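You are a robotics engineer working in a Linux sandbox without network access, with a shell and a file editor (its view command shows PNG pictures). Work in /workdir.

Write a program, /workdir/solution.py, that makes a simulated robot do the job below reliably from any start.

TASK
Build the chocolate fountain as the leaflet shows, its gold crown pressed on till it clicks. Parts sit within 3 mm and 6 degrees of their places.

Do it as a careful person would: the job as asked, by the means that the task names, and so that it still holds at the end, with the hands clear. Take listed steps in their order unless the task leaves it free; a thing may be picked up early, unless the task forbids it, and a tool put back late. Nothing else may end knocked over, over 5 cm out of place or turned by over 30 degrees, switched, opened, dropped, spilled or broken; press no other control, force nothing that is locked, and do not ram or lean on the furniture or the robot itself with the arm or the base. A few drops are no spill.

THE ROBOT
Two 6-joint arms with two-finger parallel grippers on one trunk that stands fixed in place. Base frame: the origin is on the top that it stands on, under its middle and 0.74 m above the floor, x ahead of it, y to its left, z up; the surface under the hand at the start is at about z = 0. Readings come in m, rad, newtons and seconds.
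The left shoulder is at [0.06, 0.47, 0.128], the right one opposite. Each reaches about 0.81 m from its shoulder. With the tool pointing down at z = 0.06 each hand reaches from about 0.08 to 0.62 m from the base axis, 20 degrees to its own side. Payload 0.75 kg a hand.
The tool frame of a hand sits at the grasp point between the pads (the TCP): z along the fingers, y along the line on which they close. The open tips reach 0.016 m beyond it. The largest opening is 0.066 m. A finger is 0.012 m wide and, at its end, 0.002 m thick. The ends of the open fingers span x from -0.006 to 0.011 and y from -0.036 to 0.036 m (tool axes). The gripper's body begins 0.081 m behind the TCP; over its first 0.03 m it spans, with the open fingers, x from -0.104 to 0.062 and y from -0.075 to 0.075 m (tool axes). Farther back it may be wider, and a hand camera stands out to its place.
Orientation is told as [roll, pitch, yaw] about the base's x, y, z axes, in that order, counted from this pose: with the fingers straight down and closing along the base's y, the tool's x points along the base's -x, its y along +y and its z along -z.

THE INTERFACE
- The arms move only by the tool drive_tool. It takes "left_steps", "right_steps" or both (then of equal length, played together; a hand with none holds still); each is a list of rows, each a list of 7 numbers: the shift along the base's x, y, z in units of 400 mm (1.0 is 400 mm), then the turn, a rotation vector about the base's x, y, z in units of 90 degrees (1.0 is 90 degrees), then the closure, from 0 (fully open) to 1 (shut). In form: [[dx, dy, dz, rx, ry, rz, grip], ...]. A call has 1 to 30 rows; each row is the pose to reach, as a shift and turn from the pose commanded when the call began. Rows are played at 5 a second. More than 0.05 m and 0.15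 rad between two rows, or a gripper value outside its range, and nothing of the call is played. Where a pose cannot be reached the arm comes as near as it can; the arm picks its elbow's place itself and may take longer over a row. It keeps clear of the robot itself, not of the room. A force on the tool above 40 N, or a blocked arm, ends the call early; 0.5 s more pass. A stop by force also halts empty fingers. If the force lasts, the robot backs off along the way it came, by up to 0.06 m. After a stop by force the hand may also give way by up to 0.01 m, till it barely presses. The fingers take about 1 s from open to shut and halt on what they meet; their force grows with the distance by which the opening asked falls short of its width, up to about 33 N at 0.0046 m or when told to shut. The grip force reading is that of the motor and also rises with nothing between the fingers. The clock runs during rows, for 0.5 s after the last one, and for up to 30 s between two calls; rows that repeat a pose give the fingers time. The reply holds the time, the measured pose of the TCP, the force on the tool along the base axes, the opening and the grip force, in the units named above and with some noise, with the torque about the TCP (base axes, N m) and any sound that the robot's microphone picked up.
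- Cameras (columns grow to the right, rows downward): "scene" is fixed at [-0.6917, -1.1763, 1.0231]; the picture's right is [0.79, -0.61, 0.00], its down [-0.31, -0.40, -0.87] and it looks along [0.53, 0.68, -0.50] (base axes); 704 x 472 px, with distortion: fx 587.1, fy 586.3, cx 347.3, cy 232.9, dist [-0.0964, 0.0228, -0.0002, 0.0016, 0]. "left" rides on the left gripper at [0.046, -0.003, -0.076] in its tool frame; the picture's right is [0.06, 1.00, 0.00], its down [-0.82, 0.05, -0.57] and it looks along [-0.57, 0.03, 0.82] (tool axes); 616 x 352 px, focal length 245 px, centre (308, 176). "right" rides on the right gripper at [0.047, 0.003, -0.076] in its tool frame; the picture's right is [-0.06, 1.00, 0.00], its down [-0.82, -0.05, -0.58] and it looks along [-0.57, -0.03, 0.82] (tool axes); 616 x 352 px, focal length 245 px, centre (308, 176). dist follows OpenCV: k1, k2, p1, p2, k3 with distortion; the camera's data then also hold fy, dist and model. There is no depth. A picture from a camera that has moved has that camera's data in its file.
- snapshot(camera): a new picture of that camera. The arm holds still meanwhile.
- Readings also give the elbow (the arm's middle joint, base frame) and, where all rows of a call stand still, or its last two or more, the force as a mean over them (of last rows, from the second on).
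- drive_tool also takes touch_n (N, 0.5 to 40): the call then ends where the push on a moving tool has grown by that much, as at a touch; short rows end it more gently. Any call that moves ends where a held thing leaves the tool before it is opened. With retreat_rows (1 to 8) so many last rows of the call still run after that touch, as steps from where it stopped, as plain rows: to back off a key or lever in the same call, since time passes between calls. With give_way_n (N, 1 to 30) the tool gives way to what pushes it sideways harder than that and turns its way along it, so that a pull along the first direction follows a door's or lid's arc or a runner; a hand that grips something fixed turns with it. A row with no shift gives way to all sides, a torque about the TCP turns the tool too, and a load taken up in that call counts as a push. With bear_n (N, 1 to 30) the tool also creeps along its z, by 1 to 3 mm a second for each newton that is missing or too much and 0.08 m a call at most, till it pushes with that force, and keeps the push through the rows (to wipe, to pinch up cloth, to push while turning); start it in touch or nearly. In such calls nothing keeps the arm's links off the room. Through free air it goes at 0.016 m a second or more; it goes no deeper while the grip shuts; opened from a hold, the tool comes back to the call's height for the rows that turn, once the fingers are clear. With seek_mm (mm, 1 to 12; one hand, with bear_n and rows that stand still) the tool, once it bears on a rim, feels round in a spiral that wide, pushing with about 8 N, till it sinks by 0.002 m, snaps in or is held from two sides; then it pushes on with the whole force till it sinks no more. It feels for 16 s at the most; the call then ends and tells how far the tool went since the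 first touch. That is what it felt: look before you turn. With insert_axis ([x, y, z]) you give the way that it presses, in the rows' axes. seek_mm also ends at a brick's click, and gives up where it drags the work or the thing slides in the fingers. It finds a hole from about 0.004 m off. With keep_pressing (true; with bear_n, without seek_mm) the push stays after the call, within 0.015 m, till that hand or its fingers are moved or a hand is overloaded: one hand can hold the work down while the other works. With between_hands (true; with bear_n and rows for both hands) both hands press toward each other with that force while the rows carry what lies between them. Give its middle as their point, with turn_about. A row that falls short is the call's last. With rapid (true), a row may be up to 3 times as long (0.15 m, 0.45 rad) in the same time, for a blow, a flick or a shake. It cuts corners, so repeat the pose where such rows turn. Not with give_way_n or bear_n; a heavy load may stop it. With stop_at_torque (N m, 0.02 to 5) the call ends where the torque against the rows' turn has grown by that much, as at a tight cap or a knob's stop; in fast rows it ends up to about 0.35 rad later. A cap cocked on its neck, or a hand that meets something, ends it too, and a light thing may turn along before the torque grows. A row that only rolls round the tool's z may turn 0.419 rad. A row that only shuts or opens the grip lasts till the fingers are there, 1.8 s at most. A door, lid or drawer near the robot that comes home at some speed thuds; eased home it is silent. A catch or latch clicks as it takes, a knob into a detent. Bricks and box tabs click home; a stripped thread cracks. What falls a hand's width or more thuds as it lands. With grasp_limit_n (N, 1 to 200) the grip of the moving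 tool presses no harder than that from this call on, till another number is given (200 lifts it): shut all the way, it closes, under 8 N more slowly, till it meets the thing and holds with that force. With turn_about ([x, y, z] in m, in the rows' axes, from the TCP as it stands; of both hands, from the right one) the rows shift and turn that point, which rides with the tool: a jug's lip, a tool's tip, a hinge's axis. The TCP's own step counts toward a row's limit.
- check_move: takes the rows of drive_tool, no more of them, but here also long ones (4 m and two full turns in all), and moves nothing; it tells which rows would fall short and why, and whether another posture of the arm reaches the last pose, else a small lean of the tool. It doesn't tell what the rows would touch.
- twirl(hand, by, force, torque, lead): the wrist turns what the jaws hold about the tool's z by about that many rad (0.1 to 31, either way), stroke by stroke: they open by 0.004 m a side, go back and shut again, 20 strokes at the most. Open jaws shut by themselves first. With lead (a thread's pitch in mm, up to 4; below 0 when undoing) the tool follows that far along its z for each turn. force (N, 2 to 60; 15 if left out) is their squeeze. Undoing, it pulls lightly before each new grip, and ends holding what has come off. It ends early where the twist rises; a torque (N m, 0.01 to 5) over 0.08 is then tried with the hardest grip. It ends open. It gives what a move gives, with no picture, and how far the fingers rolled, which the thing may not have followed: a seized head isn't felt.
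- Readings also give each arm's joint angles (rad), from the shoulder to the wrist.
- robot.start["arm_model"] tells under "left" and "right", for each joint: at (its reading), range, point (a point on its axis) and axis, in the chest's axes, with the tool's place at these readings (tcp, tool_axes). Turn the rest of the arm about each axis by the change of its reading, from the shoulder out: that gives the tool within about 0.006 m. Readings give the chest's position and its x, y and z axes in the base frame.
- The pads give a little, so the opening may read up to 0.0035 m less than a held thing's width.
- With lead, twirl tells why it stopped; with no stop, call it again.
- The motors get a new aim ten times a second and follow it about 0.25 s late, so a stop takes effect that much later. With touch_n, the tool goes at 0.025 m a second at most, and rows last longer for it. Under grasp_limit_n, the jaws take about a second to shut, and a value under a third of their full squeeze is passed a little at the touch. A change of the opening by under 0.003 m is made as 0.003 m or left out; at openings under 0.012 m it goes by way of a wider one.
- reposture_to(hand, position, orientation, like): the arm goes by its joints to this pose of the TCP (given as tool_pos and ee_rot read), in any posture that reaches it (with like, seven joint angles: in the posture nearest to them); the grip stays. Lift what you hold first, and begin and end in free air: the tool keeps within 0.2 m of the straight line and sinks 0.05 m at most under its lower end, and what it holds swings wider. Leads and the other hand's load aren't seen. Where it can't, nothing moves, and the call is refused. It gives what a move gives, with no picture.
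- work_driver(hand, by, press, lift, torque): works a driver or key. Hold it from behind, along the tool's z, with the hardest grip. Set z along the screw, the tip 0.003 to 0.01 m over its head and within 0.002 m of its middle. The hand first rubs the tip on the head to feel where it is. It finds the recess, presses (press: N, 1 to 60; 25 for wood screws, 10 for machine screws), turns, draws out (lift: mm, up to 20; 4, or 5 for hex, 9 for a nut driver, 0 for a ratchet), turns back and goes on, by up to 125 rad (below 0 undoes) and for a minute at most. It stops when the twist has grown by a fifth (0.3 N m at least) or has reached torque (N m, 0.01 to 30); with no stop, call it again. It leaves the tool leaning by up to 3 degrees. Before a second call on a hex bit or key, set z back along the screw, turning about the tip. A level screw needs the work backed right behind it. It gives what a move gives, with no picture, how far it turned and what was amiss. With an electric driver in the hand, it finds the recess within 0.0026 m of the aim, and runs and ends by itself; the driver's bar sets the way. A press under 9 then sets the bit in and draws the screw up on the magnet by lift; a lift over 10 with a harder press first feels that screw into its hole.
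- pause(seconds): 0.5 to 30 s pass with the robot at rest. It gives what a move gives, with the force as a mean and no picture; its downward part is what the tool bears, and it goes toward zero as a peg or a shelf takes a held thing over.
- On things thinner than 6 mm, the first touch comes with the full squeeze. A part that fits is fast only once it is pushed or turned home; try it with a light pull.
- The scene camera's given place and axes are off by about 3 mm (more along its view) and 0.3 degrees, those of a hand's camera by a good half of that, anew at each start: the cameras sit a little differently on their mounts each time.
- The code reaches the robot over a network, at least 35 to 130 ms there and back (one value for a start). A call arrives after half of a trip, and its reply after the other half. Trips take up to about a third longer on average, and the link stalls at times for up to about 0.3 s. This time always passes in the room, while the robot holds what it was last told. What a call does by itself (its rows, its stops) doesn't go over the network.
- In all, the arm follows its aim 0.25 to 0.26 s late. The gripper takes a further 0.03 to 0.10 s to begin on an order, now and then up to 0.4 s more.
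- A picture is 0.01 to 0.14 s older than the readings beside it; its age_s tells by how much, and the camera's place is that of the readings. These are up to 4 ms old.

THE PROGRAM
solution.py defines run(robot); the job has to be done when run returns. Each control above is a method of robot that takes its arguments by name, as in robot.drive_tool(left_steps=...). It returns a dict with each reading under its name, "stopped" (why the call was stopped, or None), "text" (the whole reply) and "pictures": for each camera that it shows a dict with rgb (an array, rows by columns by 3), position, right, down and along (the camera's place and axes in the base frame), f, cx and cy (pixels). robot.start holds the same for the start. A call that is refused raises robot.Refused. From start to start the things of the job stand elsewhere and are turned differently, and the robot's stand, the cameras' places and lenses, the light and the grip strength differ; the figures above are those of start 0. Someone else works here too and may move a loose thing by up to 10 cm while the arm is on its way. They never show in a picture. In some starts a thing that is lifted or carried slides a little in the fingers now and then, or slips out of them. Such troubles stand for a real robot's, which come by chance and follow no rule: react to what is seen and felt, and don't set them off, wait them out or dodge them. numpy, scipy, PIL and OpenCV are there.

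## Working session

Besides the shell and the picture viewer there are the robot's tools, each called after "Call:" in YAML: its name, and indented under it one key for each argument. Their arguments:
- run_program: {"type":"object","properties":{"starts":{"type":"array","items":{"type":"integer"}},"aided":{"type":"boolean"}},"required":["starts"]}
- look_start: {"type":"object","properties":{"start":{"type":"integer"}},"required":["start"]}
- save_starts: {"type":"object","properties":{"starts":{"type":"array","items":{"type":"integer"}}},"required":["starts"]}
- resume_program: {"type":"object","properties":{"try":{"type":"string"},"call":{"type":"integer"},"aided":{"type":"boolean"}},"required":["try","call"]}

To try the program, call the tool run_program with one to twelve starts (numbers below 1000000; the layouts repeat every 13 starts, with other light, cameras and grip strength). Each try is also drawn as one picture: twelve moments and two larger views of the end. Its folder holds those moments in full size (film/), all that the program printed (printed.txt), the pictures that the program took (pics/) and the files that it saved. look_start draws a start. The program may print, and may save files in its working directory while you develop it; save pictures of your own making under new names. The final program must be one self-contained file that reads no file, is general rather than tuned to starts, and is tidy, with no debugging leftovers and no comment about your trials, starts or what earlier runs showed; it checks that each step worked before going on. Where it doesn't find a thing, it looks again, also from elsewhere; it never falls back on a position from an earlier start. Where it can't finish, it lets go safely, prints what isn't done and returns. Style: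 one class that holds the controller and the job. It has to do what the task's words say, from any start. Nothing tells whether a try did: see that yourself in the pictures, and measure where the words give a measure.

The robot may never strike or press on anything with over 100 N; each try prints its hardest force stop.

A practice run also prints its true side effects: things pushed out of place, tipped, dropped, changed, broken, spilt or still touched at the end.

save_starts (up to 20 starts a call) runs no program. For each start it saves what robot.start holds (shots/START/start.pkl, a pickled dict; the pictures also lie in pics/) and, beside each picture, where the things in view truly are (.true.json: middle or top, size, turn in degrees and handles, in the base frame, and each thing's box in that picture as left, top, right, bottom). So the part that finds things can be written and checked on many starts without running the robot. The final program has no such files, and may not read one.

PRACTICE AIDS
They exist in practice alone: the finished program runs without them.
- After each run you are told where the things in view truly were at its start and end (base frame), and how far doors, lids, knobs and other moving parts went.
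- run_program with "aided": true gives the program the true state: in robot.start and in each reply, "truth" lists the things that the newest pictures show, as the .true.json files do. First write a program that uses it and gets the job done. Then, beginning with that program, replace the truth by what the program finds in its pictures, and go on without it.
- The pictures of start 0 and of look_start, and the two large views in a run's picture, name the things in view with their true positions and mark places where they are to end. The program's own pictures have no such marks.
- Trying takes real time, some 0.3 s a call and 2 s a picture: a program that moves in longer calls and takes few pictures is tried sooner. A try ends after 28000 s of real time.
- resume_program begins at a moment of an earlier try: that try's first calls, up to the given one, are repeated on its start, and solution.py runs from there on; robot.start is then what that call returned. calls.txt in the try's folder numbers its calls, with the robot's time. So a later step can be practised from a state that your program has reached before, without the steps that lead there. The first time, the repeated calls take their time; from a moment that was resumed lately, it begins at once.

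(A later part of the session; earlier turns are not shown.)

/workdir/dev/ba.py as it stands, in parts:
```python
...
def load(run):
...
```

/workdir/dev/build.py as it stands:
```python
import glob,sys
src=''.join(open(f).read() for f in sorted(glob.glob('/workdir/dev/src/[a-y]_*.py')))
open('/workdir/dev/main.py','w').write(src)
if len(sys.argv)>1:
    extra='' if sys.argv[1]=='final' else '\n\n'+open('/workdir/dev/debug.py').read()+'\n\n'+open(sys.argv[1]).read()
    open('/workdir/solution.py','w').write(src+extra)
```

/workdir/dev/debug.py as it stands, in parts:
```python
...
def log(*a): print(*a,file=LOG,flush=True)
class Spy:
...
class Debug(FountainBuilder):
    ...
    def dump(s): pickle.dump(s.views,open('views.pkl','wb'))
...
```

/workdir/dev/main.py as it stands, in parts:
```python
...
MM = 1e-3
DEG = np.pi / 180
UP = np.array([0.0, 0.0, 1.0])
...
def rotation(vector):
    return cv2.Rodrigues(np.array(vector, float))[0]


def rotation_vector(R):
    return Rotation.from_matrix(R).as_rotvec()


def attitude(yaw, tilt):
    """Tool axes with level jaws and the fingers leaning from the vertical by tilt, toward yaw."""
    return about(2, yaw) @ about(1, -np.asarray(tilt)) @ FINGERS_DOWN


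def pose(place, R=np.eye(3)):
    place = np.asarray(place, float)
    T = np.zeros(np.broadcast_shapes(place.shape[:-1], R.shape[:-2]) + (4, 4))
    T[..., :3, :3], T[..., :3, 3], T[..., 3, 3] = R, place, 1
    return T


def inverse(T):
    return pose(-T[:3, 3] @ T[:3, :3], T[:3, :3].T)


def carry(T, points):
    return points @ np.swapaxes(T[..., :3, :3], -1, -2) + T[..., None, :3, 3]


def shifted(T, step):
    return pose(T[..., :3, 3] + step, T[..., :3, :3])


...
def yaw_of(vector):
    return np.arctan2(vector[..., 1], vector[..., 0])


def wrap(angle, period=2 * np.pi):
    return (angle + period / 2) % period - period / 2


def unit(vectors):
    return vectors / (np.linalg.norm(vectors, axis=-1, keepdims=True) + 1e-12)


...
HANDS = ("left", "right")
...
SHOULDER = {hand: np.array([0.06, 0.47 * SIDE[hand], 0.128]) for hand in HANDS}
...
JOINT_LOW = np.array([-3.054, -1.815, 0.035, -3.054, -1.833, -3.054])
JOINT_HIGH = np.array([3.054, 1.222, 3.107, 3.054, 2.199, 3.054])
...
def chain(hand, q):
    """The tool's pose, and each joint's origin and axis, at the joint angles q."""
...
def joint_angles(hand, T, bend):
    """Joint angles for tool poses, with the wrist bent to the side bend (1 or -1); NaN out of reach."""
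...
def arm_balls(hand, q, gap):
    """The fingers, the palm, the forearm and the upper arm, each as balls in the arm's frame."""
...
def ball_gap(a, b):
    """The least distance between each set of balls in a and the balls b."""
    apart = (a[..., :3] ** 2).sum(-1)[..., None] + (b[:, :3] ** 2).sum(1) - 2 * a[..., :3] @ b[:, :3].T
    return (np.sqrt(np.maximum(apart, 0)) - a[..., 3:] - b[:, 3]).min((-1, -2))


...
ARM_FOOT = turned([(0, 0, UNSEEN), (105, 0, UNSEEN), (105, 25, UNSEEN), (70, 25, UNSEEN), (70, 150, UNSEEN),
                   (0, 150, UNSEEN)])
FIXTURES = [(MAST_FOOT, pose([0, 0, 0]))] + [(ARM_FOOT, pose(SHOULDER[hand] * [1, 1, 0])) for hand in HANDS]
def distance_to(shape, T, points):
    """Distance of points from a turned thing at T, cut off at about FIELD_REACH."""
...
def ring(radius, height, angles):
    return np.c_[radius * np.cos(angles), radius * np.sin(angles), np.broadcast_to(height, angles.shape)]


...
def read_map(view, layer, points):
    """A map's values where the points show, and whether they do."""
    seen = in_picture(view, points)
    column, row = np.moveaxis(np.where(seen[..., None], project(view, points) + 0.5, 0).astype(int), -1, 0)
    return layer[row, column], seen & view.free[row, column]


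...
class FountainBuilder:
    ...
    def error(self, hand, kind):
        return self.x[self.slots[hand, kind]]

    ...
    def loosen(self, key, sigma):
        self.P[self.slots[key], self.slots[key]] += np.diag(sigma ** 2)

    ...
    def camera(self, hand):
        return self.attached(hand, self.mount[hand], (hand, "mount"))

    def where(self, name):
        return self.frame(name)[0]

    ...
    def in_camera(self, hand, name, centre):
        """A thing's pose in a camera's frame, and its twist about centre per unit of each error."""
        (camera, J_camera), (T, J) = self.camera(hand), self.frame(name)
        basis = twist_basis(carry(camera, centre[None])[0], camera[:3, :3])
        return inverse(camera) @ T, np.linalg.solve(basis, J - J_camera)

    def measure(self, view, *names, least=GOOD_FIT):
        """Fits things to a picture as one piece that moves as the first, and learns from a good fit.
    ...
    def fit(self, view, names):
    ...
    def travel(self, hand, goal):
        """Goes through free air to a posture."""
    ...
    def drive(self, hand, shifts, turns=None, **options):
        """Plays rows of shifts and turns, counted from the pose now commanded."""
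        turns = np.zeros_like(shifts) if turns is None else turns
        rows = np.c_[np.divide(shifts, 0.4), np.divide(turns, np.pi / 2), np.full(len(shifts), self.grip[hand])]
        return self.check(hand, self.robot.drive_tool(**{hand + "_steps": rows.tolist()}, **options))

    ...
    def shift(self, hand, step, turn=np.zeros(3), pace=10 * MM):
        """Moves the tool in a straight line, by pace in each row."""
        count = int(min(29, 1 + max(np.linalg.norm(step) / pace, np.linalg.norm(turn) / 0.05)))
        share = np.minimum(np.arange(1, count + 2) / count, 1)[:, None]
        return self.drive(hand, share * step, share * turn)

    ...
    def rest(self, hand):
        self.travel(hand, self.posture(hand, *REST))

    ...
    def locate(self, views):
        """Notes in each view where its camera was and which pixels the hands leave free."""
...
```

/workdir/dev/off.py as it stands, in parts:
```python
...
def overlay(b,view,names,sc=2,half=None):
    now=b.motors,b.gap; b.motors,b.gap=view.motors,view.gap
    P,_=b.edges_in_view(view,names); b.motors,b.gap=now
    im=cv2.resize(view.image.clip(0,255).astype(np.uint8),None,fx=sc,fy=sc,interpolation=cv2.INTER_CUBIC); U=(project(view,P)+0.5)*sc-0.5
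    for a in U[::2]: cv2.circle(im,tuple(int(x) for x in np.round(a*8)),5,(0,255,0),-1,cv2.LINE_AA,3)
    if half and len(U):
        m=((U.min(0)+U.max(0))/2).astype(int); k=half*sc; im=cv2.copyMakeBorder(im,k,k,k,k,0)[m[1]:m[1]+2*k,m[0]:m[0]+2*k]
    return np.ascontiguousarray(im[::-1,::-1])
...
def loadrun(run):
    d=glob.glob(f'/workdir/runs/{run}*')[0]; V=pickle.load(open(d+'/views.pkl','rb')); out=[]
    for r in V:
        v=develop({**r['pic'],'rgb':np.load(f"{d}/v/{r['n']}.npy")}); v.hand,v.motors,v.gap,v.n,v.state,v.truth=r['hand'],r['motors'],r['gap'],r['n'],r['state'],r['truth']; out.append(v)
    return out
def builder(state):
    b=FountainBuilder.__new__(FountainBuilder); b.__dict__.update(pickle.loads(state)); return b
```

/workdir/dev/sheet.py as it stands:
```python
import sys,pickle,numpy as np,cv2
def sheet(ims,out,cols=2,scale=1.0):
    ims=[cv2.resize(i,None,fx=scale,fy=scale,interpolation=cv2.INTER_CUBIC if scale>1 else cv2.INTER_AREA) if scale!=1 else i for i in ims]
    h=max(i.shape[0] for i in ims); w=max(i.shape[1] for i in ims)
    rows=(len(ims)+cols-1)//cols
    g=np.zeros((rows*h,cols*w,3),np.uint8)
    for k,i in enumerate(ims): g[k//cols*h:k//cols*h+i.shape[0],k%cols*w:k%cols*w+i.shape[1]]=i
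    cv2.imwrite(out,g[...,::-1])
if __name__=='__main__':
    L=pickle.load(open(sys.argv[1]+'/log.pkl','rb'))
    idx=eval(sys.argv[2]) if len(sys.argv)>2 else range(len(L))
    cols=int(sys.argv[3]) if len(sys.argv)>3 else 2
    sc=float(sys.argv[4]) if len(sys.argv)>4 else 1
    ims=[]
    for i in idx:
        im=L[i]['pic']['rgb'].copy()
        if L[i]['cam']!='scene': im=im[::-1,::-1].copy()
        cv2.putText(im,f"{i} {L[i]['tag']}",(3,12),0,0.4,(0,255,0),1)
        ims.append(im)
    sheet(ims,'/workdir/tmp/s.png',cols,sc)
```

View /workdir/tmp/s.png

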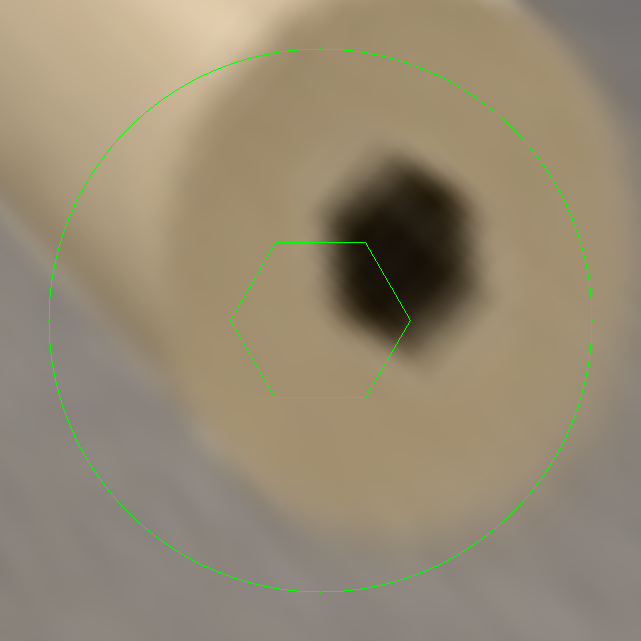

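Call:
resume_program:
  try: "013_start0"
  call: 146
  aided: true

```text
start 0: the program ran to its end; ended at 175 s after 75 calls; force stops 0; side effects: cf auger is still touched; picture: runs/017_start0/film.png
truly, at the start (base frame, m): fountain basin middle [0.345, 0.249, 0.018], turned -85.0 degrees; auger middle [0.189, 0.402, 0.093], turned -88.0 degrees; fountain column middle [0.132, 0.208, 0.078], turned 180.0 degrees; large fountain tier middle [0.279, -0.175, 0.017], turned -81.0 degrees; medium fountain tier middle [0.271, -0.334, 0.016], turned 89.0 degrees; small fountain tier middle [0.485, -0.17, 0.014], turned -71.0 degrees; auger guide middle [0.483, -0.284, 0.017], turned -136.0 degrees; fountain crown middle [0.2, 0.016, 0.013], turned 160.0 degrees; fountain base middle [0.375, 0.0, 0.058], turned -90.0 degrees; fountain leaflet middle [0.56, 0.327, 0.133], turned -91.0 degrees; auger holder middle [0.189, 0.402, 0.017], turned -88.0 degrees
truly, at the end (base frame, m): fountain basin middle [0.375, 0.0, 0.088], turned -143.0 degrees; auger middle [0.305, 0.383, 0.36], turned 133.0 degrees; fountain column middle [0.132, 0.208, 0.078], turned 180.0 degrees; large fountain tier middle [0.279, -0.175, 0.017], turned -81.0 degrees; medium fountain tier middle [0.271, -0.334, 0.016], turned 89.0 degrees; small fountain tier middle [0.485, -0.17, 0.014], turned -71.0 degrees; auger guide middle [0.483, -0.284, 0.017], turned -136.0 degrees; fountain crown middle [0.2, 0.016, 0.013], turned 160.0 degrees; auger holder middle [0.188, 0.403, 0.017], turned -88.0 degrees; rose bush middle [0.265, 0.61, 0.033], turned -90.0 degrees; rose bush middle [0.33, 0.61, 0.033], turned -90.0 degrees; fountain leaflet middle [0.56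, 0.327, 0.133], turned -91.0 degrees; podium middle [0.405, 0.61, 0.023], turned -90.0 degrees; parts holder middle [0.338, 0.67, 0.009], turned -90.0 degrees; blue racehorse middle [0.26, 0.715, 0.038], turned -90.0 degrees; purple racehorse middle [0.31, 0.715, 0.038], turned -90.0 degrees
 hand would fall short': "row 3 (row 3: the arm would meet the robot's body; short by 0.043 m and 0.0 rad; no clear posture reaches the last pose from here)", 'truth': [{'name': 'fountain basin', 'centre': [0.375, 0.0, 0.088], 'size': [0.182, 0.182, 0.035], 'yaw': -143.0, 'tilt': 0, 'foot_top_z': [0.07, 0.105]}, {'name': 'auger', 'centre': [0.305, 0.382, 0.36], 'size': [0.027, 0.027, 0.145], 'yaw': 133.0, 'tilt': 43, 'foot_top_z': [0.295, 0.425]}, {'name': 'fountain column', 'centre': [0.132, 0.208, 0.078], 'size': [0.053, 0.053, 0.155], 'yaw': 180.0, 'tilt': 0, 'foot_top_z': [0.0, 0.155]}, {'name': 'large fountain tier', 'centre': [0.279, -0.175, 0.017], 'size': [0.136, 0.136, 0.034], 'yaw': -81.0, 'tilt': 0, 'foot_top_z': [0.0, 0.034]}, {'name': 'medium fountain tier', 'centre': [0.271, -0.334, 0.016], 'size': [0.11, 0.11, 0.031], 'yaw': 89.0, 'tilt': 0, 'foot_top_z': [0.0, 0.031]}, {'name': 'small fountain tier', 'centre': [0.485, -0.17, 0.014], 'size': [0.086, 0.086, 0.028], 'yaw': -71.0, 'tilt': 0, 'foot_top_z': [0.0, 0.028]}, {'name': 'auger guide', 'centre': [0.483, -0.284, 0.017], 'size': [0.037, 0.037, 0.034], 'yaw': -136.0, 'tilt': 0, 'foot_top_z': [0.0, 0.034]}, {'name': 'fountain crown', 'centre': [0.2, 0.016, 0.013], 'size': [0.058, 0.058, 0.026], 'yaw': 160.0, 'tilt': 0, 'foot_top_z': [0.0, 0.026]}, {'name': 'auger holder', 'centre': [0.188, 0.403, 0.017], 'size': [0.072, 0.072, 0.033], 'yaw': -88.0, 'tilt': 0, 'foot_top_z': [0.0, 0.033]}, {'name': 'rose bush', 'centre':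 [0.265, 0.61, 0.033], 'size': [0.029, 0.029, 0.051], 'yaw': -90.0, 'tilt': 0, 'foot_top_z': [0.007, 0.058]}, {'name': 'rose bush', 'centre': [0.33, 0.61, 0.033], 'size': [0.029, 0.029, 0.051], 'yaw': -90.0, 'tilt': 0, 'foot_top_z': [0.007, 0.058]}, {'name': 'fountain leaflet', 'centre': [0.56, 0.327, 0.133], 'size': [0.42, 0.193, 0.265], 'yaw': -91.0, 'tilt': 0, 'foot_top_z': [0.0, 0.265]}, {'name': 'parts holder', 'centre': [0.338, 0.67, 0.009], 'size': [0.2, 0.203, 0.018], 'yaw': -90.0, 'tilt': 0, 'foot_top_z': [0.0, 0.018]}, {'name': 'blue racehorse', 'centre': [0.26, 0.715, 0.038], 'size': [0.076, 0.014, 0.062], 'yaw': -90.0, 'tilt': 0, 'foot_top_z': [0.007, 0.069]}, {'name': 'purple racehorse', 'centre': [0.31, 0.715, 0.038], 'size': [0.076, 0.014, 0.062], 'yaw': -90.0, 'tilt': 0, 'foot_top_z': [0.007, 0.069]}, {'name': 'red racehorse', 'centre': [0.36, 0.715, 0.038], 'size': [0.076, 0.014, 0.062], 'yaw': -90.0, 'tilt': 0, 'foot_top_z': [0.007, 0.069]}], 'pictures': {}}
```

```bash
cd /workdir; cat > tmp/t7.py <<'E'
import sys,re; sys.path.insert(0,'/workdir/dev')
from off import *
V=loadrun('016'); v=V[0]; b=builder(v.state)
f=b.fit(v,['auger']); print(f.score,f.twist[:3]*1e3,f.twist[3:]/DEG)
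_,J=b.in_camera('right','auger',f.centre); print('sigma',np.sqrt(np.diag(J@b.P@J.T))*1e3)
b.loosen(('right','drift'),np.array([4*MM]*3+[0.5*DEG]*3)); f=b.fit(v,['auger']); print(f.score,f.twist[:3]*1e3,f.twist[3:]/DEG)
for h in HANDS: print(h,b.motors[h]/DEG,b.error(h,'offset')/DEG,b.error(h,'sag')*1e3,b.error(h,'stand')*1e3, b.error(h,'load')*1e3)
R=pickle.load(open('/workdir/runs/017_start0/probe.pkl','rb'))
print(R[0][1][-600:])
rows=[]
for Ts,t in R:
    m=re.findall(r"row (\d): ([^;]*); short by ([\d.]+) m and ([\d.]+)",t)
    if not m: print('ok',); continue
    if len(m)>1 or m[0][0]!='3' or 'body' not in m[0][1]: print(m); continue
    s=float(m[0][2]); d=unit(Ts[0][:3,3]-Ts[2][:3,3]); T=shifted(Ts[2],s*d); q=joint_angles('left',T,1)
    g=arm_balls('left',q,0.025); out=[(distance_to(ARM_FOOT,FIXTURES[1][1],x[:,:3])-x[:,3]).min() for x in g[:3]]
    own=min(ball_gap(x[None],g[3])[0] for x in g[:2])
    rel=T[:3,3]-SHOULDER['left']*[1,1,0]; head=yaw_of(rel)
    rows.append((T[2,3]*1e3,np.hypot(*rel[:2])*1e3,head/DEG,wrap(yaw_of(T[:3,2])-head)/DEG,np.arccos(-T[2,2])/DEG,*np.array(out)*1e3,own*1e3,float(m[0][3])))
np.set_printoptions(precision=0)
print(np.array(sorted(rows,key=lambda r:(round(r[0]),abs(r[3])))))
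E
python3 tmp/t7.py
```

```text
0.30308264 [-3.33  1.3  -3.3 ] [-0.55 -0.81  0.95]
sigma [ 1.19  1.47  1.58  4.98 13.92 12.12]
0.47181016 [-3.19  1.39 -3.49] [-1.77 -2.35  3.4 ]
left [60.24  9.86 60.75 -8.49 56.93  7.31] [-0.29 -0.11  0.05  0.54  0.82  2.12] [ 0.44  1.23 -4.21  0.42] [ 0.15 -0.04 -0.08 -1.55 -3.4 ] [0. 0. 0. 0.]
right [ 56.86  -7.2  117.34  -9.13 -24.71   8.7 ] [-0.41 -0.01  0.28  1.35  0.23 -1.27] [-0.11  0.15 -4.16 -2.21] [ 0.3  -1.83  1.07 -2.64 -2.99] [0. 0. 0. 0.]
every row is in reach
ok
ok
ok
[('1', 'joint 5 at its end (1 is at the shoulder)', '0.004', '0.14')]
[('1', 'joint 5 at its end (1 is at the shoulder)', '0.013', '0.14')]
ok
ok
ok
ok
ok
ok
ok
ok
ok
ok
[('1', 'joint 5 at its end (1 is at the shoulder)', '0.027', '0.454')]
ok
[('1', 'joint 5 at its end (1 is at the shoulder)', '0.022', '0.419')]
[[  30.  182.  -66.  -89.   48.   51.   51.   80.   83.    0.]
 [  30.  179.  -68.  -92.   45.   49.   50.   79.   81.    0.]
 [  30.  171.   10.  -96.   37.   45.   42.   79.   72.    0.]
 [  30.  157.  -38.   96.   46.   31.   37.   79.   69.    0.]
 [  30.  166.  -65.  -97.   49.   40.   49.   81.   81.    0.]
 [  30.  147.   -3.  109.   49.   22.   50.   81.   72.    0.]
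 [  30.  143.  -41. -134.   36.   19.   38.   79.   60.    0.]
 [  45.  201.   -7.   78.   59.   62.   53.   83.   86.    0.]
 [  45.  186.  -61.   79.   50.   54.   41.   79.   72.    0.]
 [  45.  160.  -34.   81.   40.   35.   16.   79.   46.    0.]
 [  45.  159.  -40.   83.   41.   34.   18.   79.   48.    0.]
 [  45.  162.  -10.   83.   45.   37.   23.   79.   53.    0.]
 [  45.  160.  -29.   87.   47.   36.   28.   79.   58.    0.]
 [  45.  153.  -59.  -90.   42.   31.   22.   79.   52.    0.]
 [  45.  176.  -10.   91.   58.   50.   54.   83.   84.    0.]
 [  45.  152.  -64.  -91.   38.   30.   20.   79.   50.    0.]
 [  45.  176.   -3.   92.   51.   51.   50.   79.   81.    0.]
 [  45.  160.  -55.   93.   56.   36.   43.   81.   74.    0.]
 [  45.  157.   -6.  -98.   56.   35.   49.   82.   78.    0.]
 [  45.  153.  -49.   99.   37.   31.   30.   79.   60.    0.]
 [  45.  154.  -47. -101.   49.   32.   45.   79.   76.    0.]
 [  45.  151.  -19.  108.   48.   29.   51.   79.   76.    0.]
 [  45.  140.  -54.  109.   50.   19.   46.   79.   67.    0.]
 [  45.  148.  -28.  110.   59.   26.   62.   87.   73.    0.]
 [  45.  142.  -20. -110.   59.   20.   58.   87.   68.    0.]
 [  45.  144.  -54. -124.   46.   22.   57.   79.   70.    0.]
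 [  45.  141.   -5. -124.   40.   19.   46.   79.   63.    0.]
 [  45.  138.    2.  129.   36.   17.   38.   79.   57.    0.]
 [  45.  144.  -40. -136.   46.   22.   60.   80.   69.    0.]
 [  45.  142.  -40.  139.   39.   21.   47.   79.   63.    0.]
 [  70.  151.  -18.  -77.   36.   37.    3.   79.   37.    0.]
 [  70.  156.    4.  -82.   38.   44.   12.   79.   46.    0.]
 [  70.  154.  -36.   86.   45.   43.   19.   79.   51.    0.]
 [  70.  155.    4.  -86.   46.   44.   21.   79.   53.    0.]
 [  70.  154.  -16.   86.   36.   43.   16.   79.   49.    0.]
 [  70.  153.  -56.  -90.   41.   43.   21.   79.   54.    0.]
 [  70.  140.  -58.   98.   38.   33.   18.   79.   51.    0.]
 [  70.  139.  -62. -108.   53.   34.   47.   79.   66.    0.]
 [  70.  145.  -35. -108.   52.   37.   51.   79.   71.    0.]
 [  70.  131.  -67.  116.   37.   30.   33.   79.   60.    0.]
 [  70.  144.  -30. -118.   49.   36.   61.   79.   70.    0.]
 [  70.  146.  -40. -120.   36.   38.   50.   79.   71.    0.]
 [  70.  135.   -3.  121.   54.   32.   64.   79.   64.    0.]
 [  70.  141.    7. -124.   42.   35.   59.   79.   67.    0.]
 [  70.  142.  -48. -126.   47.   36.   69.   79.   68.    0.]
 [  70.  135.   -1. -130.   42.   32.   59.   79.   61.    0.]
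 [  70.  140.  -11.  131.   36.   36.   54.   79.   64.    0.]
 [ 100.  133.  -42.   77.   39.   20.    4.   79.   31.    0.]
 [ 100.  126.   -6.   85.   47.   18.    8.   79.   34.    0.]
 [ 100.  130.  -55.   89.   37.   24.   17.   79.   40.    0.]
 [ 100.  135.  -43. -112.   37.   42.   43.   79.   67.    0.]
 [ 100.  122.  -19.  129.   42.   32.   57.   79.   57.    0.]
 [ 100.  126.  -49.  140.   38.   37.   68.   79.   57.    0.]]
```

```bash
cd /workdir; cat > tmp/r4.py <<'E'
def run(robot):
    b=Debug(Spy(robot)); b.floor=0.17; res=[]
    try:
        b.rest('left')
        for tilt in (0,15,30,45,58):
          for rel in (0,45,75,100,125,150,170):
            head=30*DEG; d=np.array([np.cos(head),np.sin(head),0]); foot=SHOULDER['right']*[1,1,0]
            R=attitude(head+rel*DEG,tilt*DEG)
            qs=[joint_angles('right',pose(foot+np.array([[.25],[.25],[.13]])*d+np.array([[.23],[.035],[.035]])*UP,R),bend) for bend in (1,-1)]
            qs=[q for q in qs if ((q>JOINT_LOW+.03)&(q<JOINT_HIGH-.03)).all() and abs(q[:,3]).max()<2.6]
            if not qs: print('no',tilt,rel); continue
            try: b.travel('right',qs[0][0])
            except Exception as e: print(tilt,rel,e); continue
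            now=chain('right',b.motors['right'])[0]
            for z,g in ((0.035,0.3),(0.035,0.0),(0.075,0.3),(0.11,0.3)):
                rs=np.r_[0.25,0.22,np.arange(0.20,0.089,-0.004)]
                rows=[np.r_[(foot+r*d+z*UP-now[:3,3])/0.4,rotation_vector(R@now[:3,:3].T)/(np.pi/2),g] for r in rs]
                r_=robot.check_move(right_steps=[x.tolist() for x in rows])
                res.append((tilt,rel,z,g,rs,r_['text']))
    except Exception: traceback.print_exc()
    pickle.dump(res,open('probe.pkl','wb')); print(res[0])
E
python3 dev/build.py tmp/r4.py
```

```text
(no output)
```

Call:
run_program:
  starts: [0]

```text
start 0: the program ran to its end; ended at 45 s after 145 calls; force stops 0; side effects: none; picture: runs/018_start0/film.png
truly, at the start (base frame, m): fountain basin middle [0.345, 0.249, 0.018], turned -85.0 degrees; auger middle [0.189, 0.402, 0.093], turned -88.0 degrees; fountain column middle [0.132, 0.208, 0.078], turned 180.0 degrees; large fountain tier middle [0.279, -0.175, 0.017], turned -81.0 degrees; medium fountain tier middle [0.271, -0.334, 0.016], turned 89.0 degrees; small fountain tier middle [0.485, -0.17, 0.014], turned -71.0 degrees; auger guide middle [0.483, -0.284, 0.017], turned -136.0 degrees; fountain crown middle [0.2, 0.016, 0.013], turned 160.0 degrees; fountain base middle [0.375, 0.0, 0.058], turned -90.0 degrees; fountain leaflet middle [0.56, 0.327, 0.133], turned -91.0 degrees; auger holder middle [0.189, 0.402, 0.017], turned -88.0 degrees
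truly, at the end (base frame, m): fountain basin middle [0.345, 0.249, 0.018], turned -85.0 degrees; auger middle [0.189, 0.402, 0.093], turned -88.0 degrees; fountain column middle [0.132, 0.208, 0.078], turned 180.0 degrees; large fountain tier middle [0.279, -0.175, 0.017], turned -81.0 degrees; medium fountain tier middle [0.271, -0.334, 0.016], turned 89.0 degrees; small fountain tier middle [0.485, -0.17, 0.014], turned -71.0 degrees; auger guide middle [0.483, -0.284, 0.017], turned -136.0 degrees; fountain crown middle [0.2, 0.016, 0.013], turned 160.0 degrees; auger holder middle [0.189, 0.402, 0.017], turned -88.0 degrees; rose bush middle [0.265, 0.61, 0.033], turned -90.0 degrees; rose bush middle [0.33, 0.61, 0.033], turned -90.0 degrees; fountain leaflet middle [0.56, 0.327, 0.133], turned -91.0 degrees; podium middle [0.405, 0.61, 0.023], turned -90.0 degrees; fountain base middle [0.375, 0.0, 0.058], turned -90.0 degrees; parts holder middle [0.338, 0.67, 0.009], turned -90.0 degrees; purple racehorse middle [0.31, 0.715, 0.038], turned -90.0 degrees
no 15 170
no 30 170
no 45 0
no 45 170
no 58 0
no 58 150
no 58 170
(0, 0, 0.035, 0.3, array([0.2, 0.2, 0.2, 0.2, 0.2, 0.2, 0.2, 0.2, 0.2, 0.2, 0.2, 0.2, 0.2, 0.2, 0.2, 0.1, 0.1, 0.1, 0.1, 0.1, 0.1, 0.1, 0.1, 0.1, 0.1, 0.1, 0.1, 0.1, 0.1, 0.1]), "right hand would fall short: row 20, 21, 22, 23, 24, 25, 26, 27, 28, 29, 30 (row 20: the arm would meet the robot's body; short by 0.004 m and 0.0 rad; no clear posture reaches the last pose from here)")
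```

```bash
cd /workdir; cat > tmp/t8.py <<'E'
import sys,re; sys.path.insert(0,'/workdir/dev')
from off import *
R=pickle.load(open('/workdir/runs/018_start0/probe.pkl','rb')); tab={}
for tilt,rel,z,g,rs,t in R:
    m=re.search(r"\(row (\d+): ([^;]*); short by ([\d.]+) m and ([\d.]+)",t)
    tab.setdefault((tilt,rel),[]).append('ok' if not m else f"{(rs[int(m[1])-1]+float(m[3]))*1e3:.0f}{'' if 'body' in m[2] else m[2][:8]}")
for k,v in tab.items(): print(k,v)
E
python3 tmp/t8.py
```

```text
(0, 0) ['136', '136', '125', 'ok']
(0, 45) ['177', '177', '157', '100']
(0, 75) ['182', '182', '164', '103']
(0, 100) ['181', '181', '163', '101']
(0, 125) ['179', '179', '157', 'ok']
(0, 150) ['156', '156', '138', 'ok']
(0, 170) ['143', '143', '124', 'ok']
(15, 0) ['150', '150', '126', 'ok']
(15, 45) ['186', '186', '156', '95']
(15, 75) ['178', '178', '162', '105']
(15, 100) ['174', '174', '159', '104']
(15, 125) ['164', '164', '151', 'ok']
(15, 150) ['138', '138', '133', 'ok']
(30, 0) ['216', '216', '147', '105']
(30, 45) ['192', '192', '160', '124']
(30, 75) ['178', '178', '165', '103']
(30, 100) ['171', '171', '159', '104']
(30, 125) ['154', '154', '150', '101']
(30, 150) ['135', '135', '137', 'ok']
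(45, 45) ['220', '220', '173', '154']
(45, 75) ['188', '188', '171', '112']
(45, 100) ['167', '167', '158', '103']
(45, 125) ['150', '150', '152', '103']
(45, 150) ['136', '136', '140', 'ok']
(58, 45) ['235', '235', '201', '169']
(58, 75) ['188', '188', '175', '117']
(58, 100) ['162', '162', '158', '104']
(58, 125) ['152', '152', '153', '103']
```

```bash
cd /workdir; cat > tmp/t7.py <<'E'
import sys,re; sys.path.insert(0,'/workdir/dev')
from off import *
V=loadrun('016'); v=V[0]; b=builder(v.state)
ims=[overlay(b,v,['auger'],3,130)]
b.loosen(('right','drift'),np.array([4*MM]*3+[0.5*DEG]*3))
for i in range(3):
    print(b.measure(v,'auger',least=0.3)); b.loosen(('right','drift'),np.array([1*MM]*3+[0.5*DEG]*3))
ims.append(overlay(b,v,['auger'],3,130)); sheet(ims,'/workdir/tmp/s.png',2)
R=pickle.load(open('/workdir/runs/017_start0/probe.pkl','rb'))
for _,t in R:
    if 'joint 5' in t: print(t)
E
python3 tmp/t7.py
```

```text
0.47181016
0.6361128
0.64980304
left hand would fall short: row 1 (row 1: joint 5 at its end (1 is at the shoulder); short by 0.004 m and 0.14 rad; no clear posture reaches the last pose from here; it does with the tool turned by [-0.175, 0.122, 0.157] rad about the base axes)
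left hand would fall short: row 1 (row 1: joint 5 at its end (1 is at the shoulder); short by 0.013 m and 0.14 rad; no clear posture reaches the last pose from here; it does with the tool turned by [0.157, -0.14, -0.157] rad about the base axes)
left hand would fall short: row 1 (row 1: joint 5 at its end (1 is at the shoulder); short by 0.027 m and 0.454 rad; no clear posture reaches the last pose from here; it does with the tool turned by [0.122, -0.052, -0.227] rad about the base axes)
left hand would fall short: row 1 (row 1: joint 5 at its end (1 is at the shoulder); short by 0.022 m and 0.419 rad; another posture of the arm reaches the last pose)
```

View /workdir/tmp/s.png

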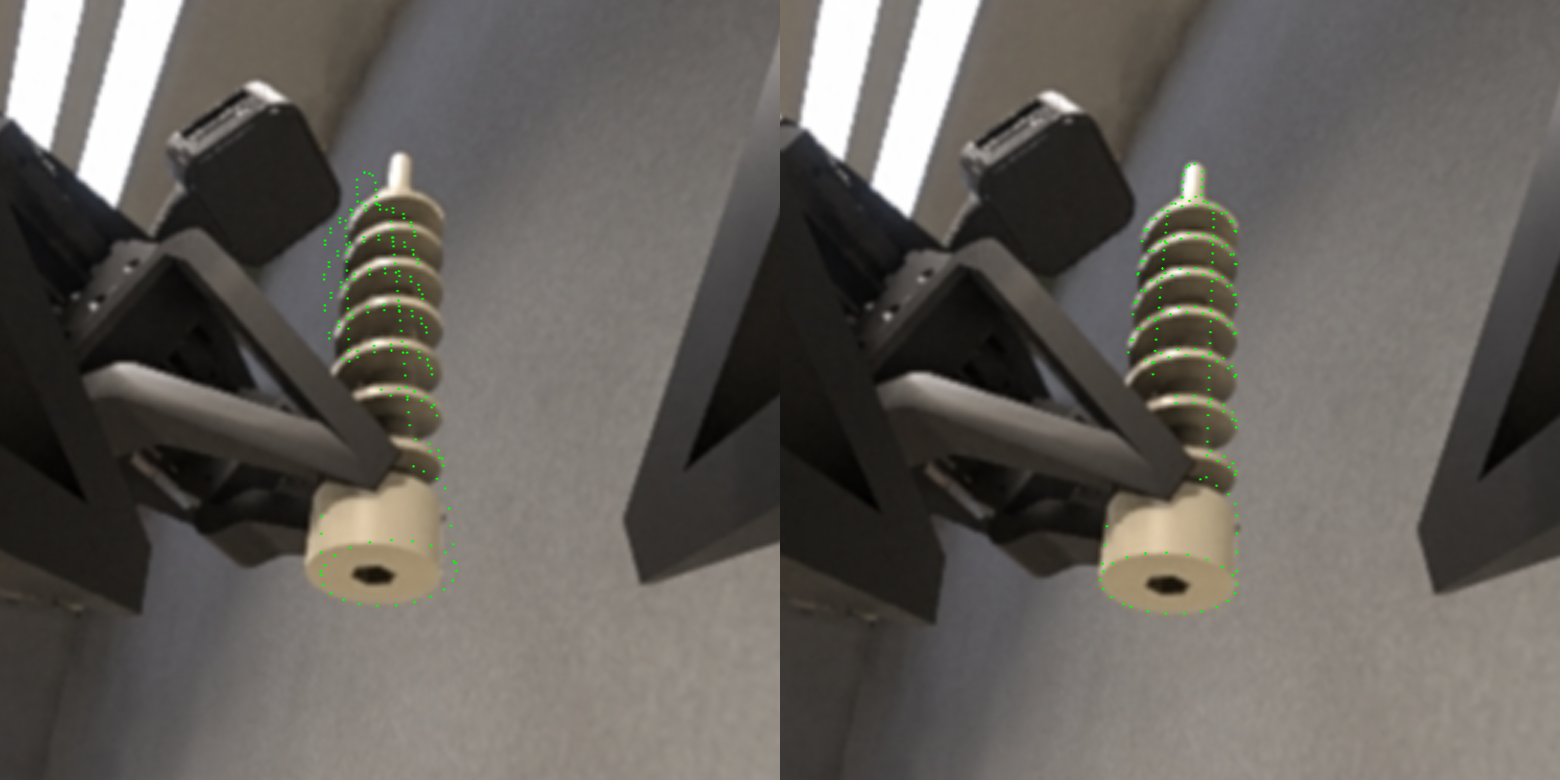

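```bash
cd /workdir; cat > tmp/t9.py <<'E'
import sys,re; sys.path.insert(0,'/workdir/dev')
from off import *
ims=[]
for run in ('013_start0','012_start2'):
    V=loadrun(run); b=builder(open(sorted(glob.glob(f'/workdir/runs/{run}/state_6*.pkl'))[0],'rb').read())
    vs=b.locate(V[:24]); a,z=np.meshgrid(np.arange(0,360,0.5)*DEG,np.arange(68,0,-0.7)*MM)
    P=carry(b.where('base'),ring(np.interp(z.ravel(),[.012,.035,.063],[.0779,.0764,.0724]),z.ravel(),a.ravel()))
    for v in vs[16:24]:
        C=carry(inverse(v.camera),P); col,seen=read_map(v,v.image,C); face=(unit(v.camera[:3,3]-P)*ring(1,0,a.ravel())).sum(1)>0.2
        ims.append((col*(seen&face)[:,None]).reshape(*a.shape,3).astype(np.uint8))
sheet(ims,'/workdir/tmp/s.png',2)
E
python3 tmp/t9.py
```

```text
(no output)
```

View /workdir/tmp/s.png

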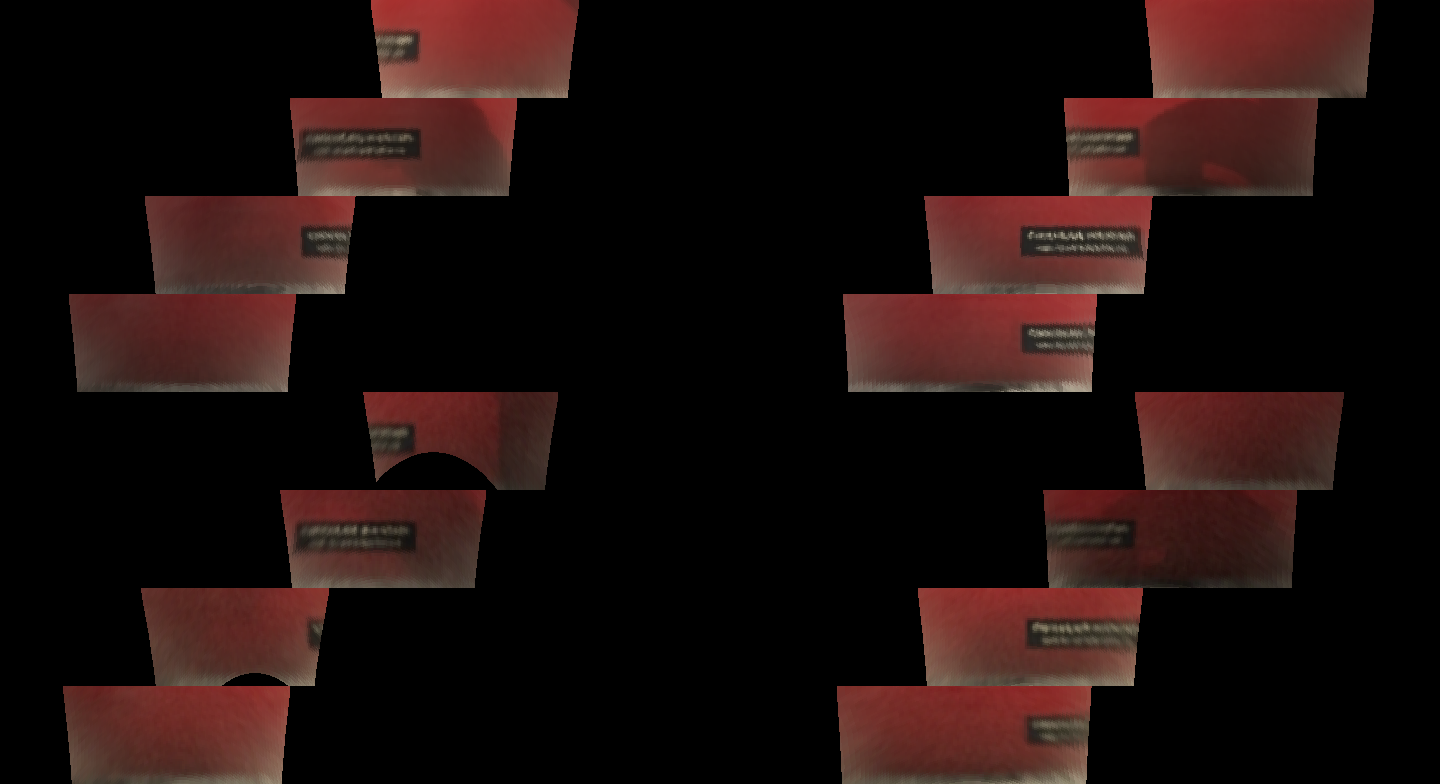

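```bash
cd /workdir; cat > tmp/t10.py <<'E'
import sys,re; sys.path.insert(0,'/workdir/dev')
from off import *
V={v.n:v for v in loadrun('013')}
L=open('/workdir/runs/013_start0/log.txt').read()
np.set_printoptions(precision=1)
for m in re.finditer(r'drive (\d+) left cmd \[([^\]]*)\] \[([^\]]*)\]',L):
    n=int(m[1])
    if n-1 in V and n+1 in V and 88<n<120:
        a,c=V[n-1].motors['left'],V[n+1].motors['left']; s=np.array(m[2].split(),float)*MM; t=np.array(m[3].split(),float)*DEG
        T=chain('left',a)[0]; want=joint_angles('left',pose(T[:3,3]+s,rotation(t)@T[:3,:3]),np.sign(a[4]))
        print(n,s*1e3,'want',(want-a)*1e3,'got',(c-a)*1e3,'diff',(c-want)*1e3)
print(a/DEG)
E
python3 tmp/t10.py
```

```text
90 [ -0.4  -3.1 -15.1] want [ 4.8 30.2 -6.  -4.1  2.3  6. ] got [  5.8  19.9   5.5  -6.5 -10.    2.4] diff [  1.  -10.3  11.5  -2.4 -12.3  -3.6]
93 [  0.1  -0.5 -17.4] want [  0.4  10.1  42.5   0.8 -52.5  -1.2] got [ -0.    9.6  39.8   2.2 -49.2  -0.7] diff [-0.4 -0.5 -2.7  1.5  3.3  0.5]
96 [ 0.4 -0.4 -9.8] want [ -0.2   7.9  20.4   0.8 -28.3  -1.3] got [  0.5   6.6  21.9  -1.  -28.6   2.2] diff [ 0.7 -1.3  1.5 -1.8 -0.2  3.5]
99 [ 0.4 -0.2 -5.4] want [ -0.5   5.1  10.2   0.7 -15.2  -1.2] got [  0.4   6.8   6.    0.1 -12.8   0. ] diff [ 0.8  1.8 -4.2 -0.6  2.4  1.2]
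102 [ 0.   0.7 -3.2] want [ -0.8   0.2  10.5   0.8 -10.7  -1.5] got [ -0.2   0.7  12.9   1.5 -11.5  -3.3] diff [ 0.6  0.4  2.4  0.7 -0.8 -1.8]
105 [ 0.8 -0.1 -2. ] want [-1.3  3.3  1.4  1.  -4.7 -1.9] got [ 0.4  0.4  6.9  0.2 -9.3  0.1] diff [ 1.7 -3.   5.5 -0.7 -4.5  2. ]
108 [ 1.   0.1 -8. ] want [ -1.9   8.1  14.3   1.9 -22.3  -3.4] got [ -3.7   9.2   7.3   4.7 -18.3  -8.4] diff [-1.8  1.1 -7.   2.8  4.  -5. ]
111 [ -0.  -0. -10.] want [  0.    8.7  20.2   0.9 -28.9  -1.4] got [  0.3   9.9  22.4  -0.9 -30.4   1.8] diff [ 0.3  1.2  2.2 -1.9 -1.5  3.2]
114 [ -0.  -0. -10.] want [  0.    9.7  18.7   1.  -28.4  -1.3] got [  0.4   9.7  20.1   0.8 -29.8  -0.9] diff [ 0.4  0.   1.3 -0.2 -1.4  0.4]
117 [-0.  -0.  -5.7] want [  0.    5.9  10.1   0.6 -16.   -0.8] got [ -1.2   4.9   6.8   4.2 -11.4  -4.4] diff [-1.2 -1.  -3.3  3.6  4.6 -3.6]
[56.2 26.5 80.4  1.9 43.3 -7.1]
```

```bash
cd /workdir; cat > tmp/r5.py <<'E'
def run(robot):
    b=Debug(Spy(robot)); b.floor=0.12; res=[]; h='right'
    b.rest('left')
    def rec(tag,cmd): res.append((tag,np.array(cmd),b.motors[h],chain(h,b.motors[h])[0],np.array(b.reply[h+'_tool_pos'])))
    def go(tag,rows):
        b.drive(h,np.array(rows)*MM); rec(tag,rows[-1])
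    q=joint_angles(h,pose([0.37,0,0.30],attitude(56*DEG,50*DEG)),1)
    for trial in range(4):
        b.travel(h,q); b.shift(h,-0.025*UP,pace=5*MM); rec('start',[0,0,0])
        if trial==0:
            for i in range(8): go('zero',[[0,0,0]])
            for i in range(25): go('1mm',[[0,0,-1]])
        if trial==1:
            for i in range(20): go('3mm',[[0,0,-3]]*2)
        if trial==2:
            for i in range(20): go('3mm/6rows',[[0,0,-0.5*k] for k in range(1,7)])
        if trial==3:
            for i in range(30): go('.3mm',[[0,0,-0.3]])
    pickle.dump(res,open('probe.pkl','wb'))
E
python3 dev/build.py tmp/r5.py
```

```text
(no output)
```

Call:
run_program:
  starts: [0]
  aided: true

```text
start 0: the program ran to its end; ended at 117 s after 113 calls; force stops 0; side effects: none; picture: runs/019_start0/film.png
truly, at the start (base frame, m): fountain basin middle [0.345, 0.249, 0.018], turned -85.0 degrees; auger middle [0.189, 0.402, 0.093], turned -88.0 degrees; fountain column middle [0.132, 0.208, 0.078], turned 180.0 degrees; large fountain tier middle [0.279, -0.175, 0.017], turned -81.0 degrees; medium fountain tier middle [0.271, -0.334, 0.016], turned 89.0 degrees; small fountain tier middle [0.485, -0.17, 0.014], turned -71.0 degrees; auger guide middle [0.483, -0.284, 0.017], turned -136.0 degrees; fountain crown middle [0.2, 0.016, 0.013], turned 160.0 degrees; fountain base middle [0.375, 0.0, 0.058], turned -90.0 degrees; fountain leaflet middle [0.56, 0.327, 0.133], turned -91.0 degrees; auger holder middle [0.189, 0.402, 0.017], turned -88.0 degrees
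truly, at the end (base frame, m): fountain basin middle [0.345, 0.249, 0.018], turned -85.0 degrees; auger middle [0.189, 0.402, 0.093], turned -88.0 degrees; fountain column middle [0.132, 0.208, 0.078], turned 180.0 degrees; large fountain tier middle [0.279, -0.175, 0.017], turned -81.0 degrees; medium fountain tier middle [0.271, -0.334, 0.016], turned 89.0 degrees; small fountain tier middle [0.485, -0.17, 0.014], turned -71.0 degrees; auger guide middle [0.483, -0.284, 0.017], turned -136.0 degrees; fountain crown middle [0.2, 0.016, 0.013], turned 160.0 degrees; fountain base middle [0.375, 0.0, 0.058], turned -90.0 degrees; auger holder middle [0.189, 0.402, 0.017], turned -88.0 degrees; rose bush middle [0.265, 0.61, 0.033], turned -90.0 degrees; rose bush middle [0.33, 0.61, 0.033], turned -90.0 degrees; fountain leaflet middle [0.56, 0.327, 0.133], turned -91.0 degrees; podium middle [0.405, 0.61, 0.023], turned -90.0 degrees; parts holder middle [0.338, 0.67, 0.009], turned -90.0 degrees; blue racehorse middle [0.26, 0.715, 0.038], turned -90.0 degrees
```

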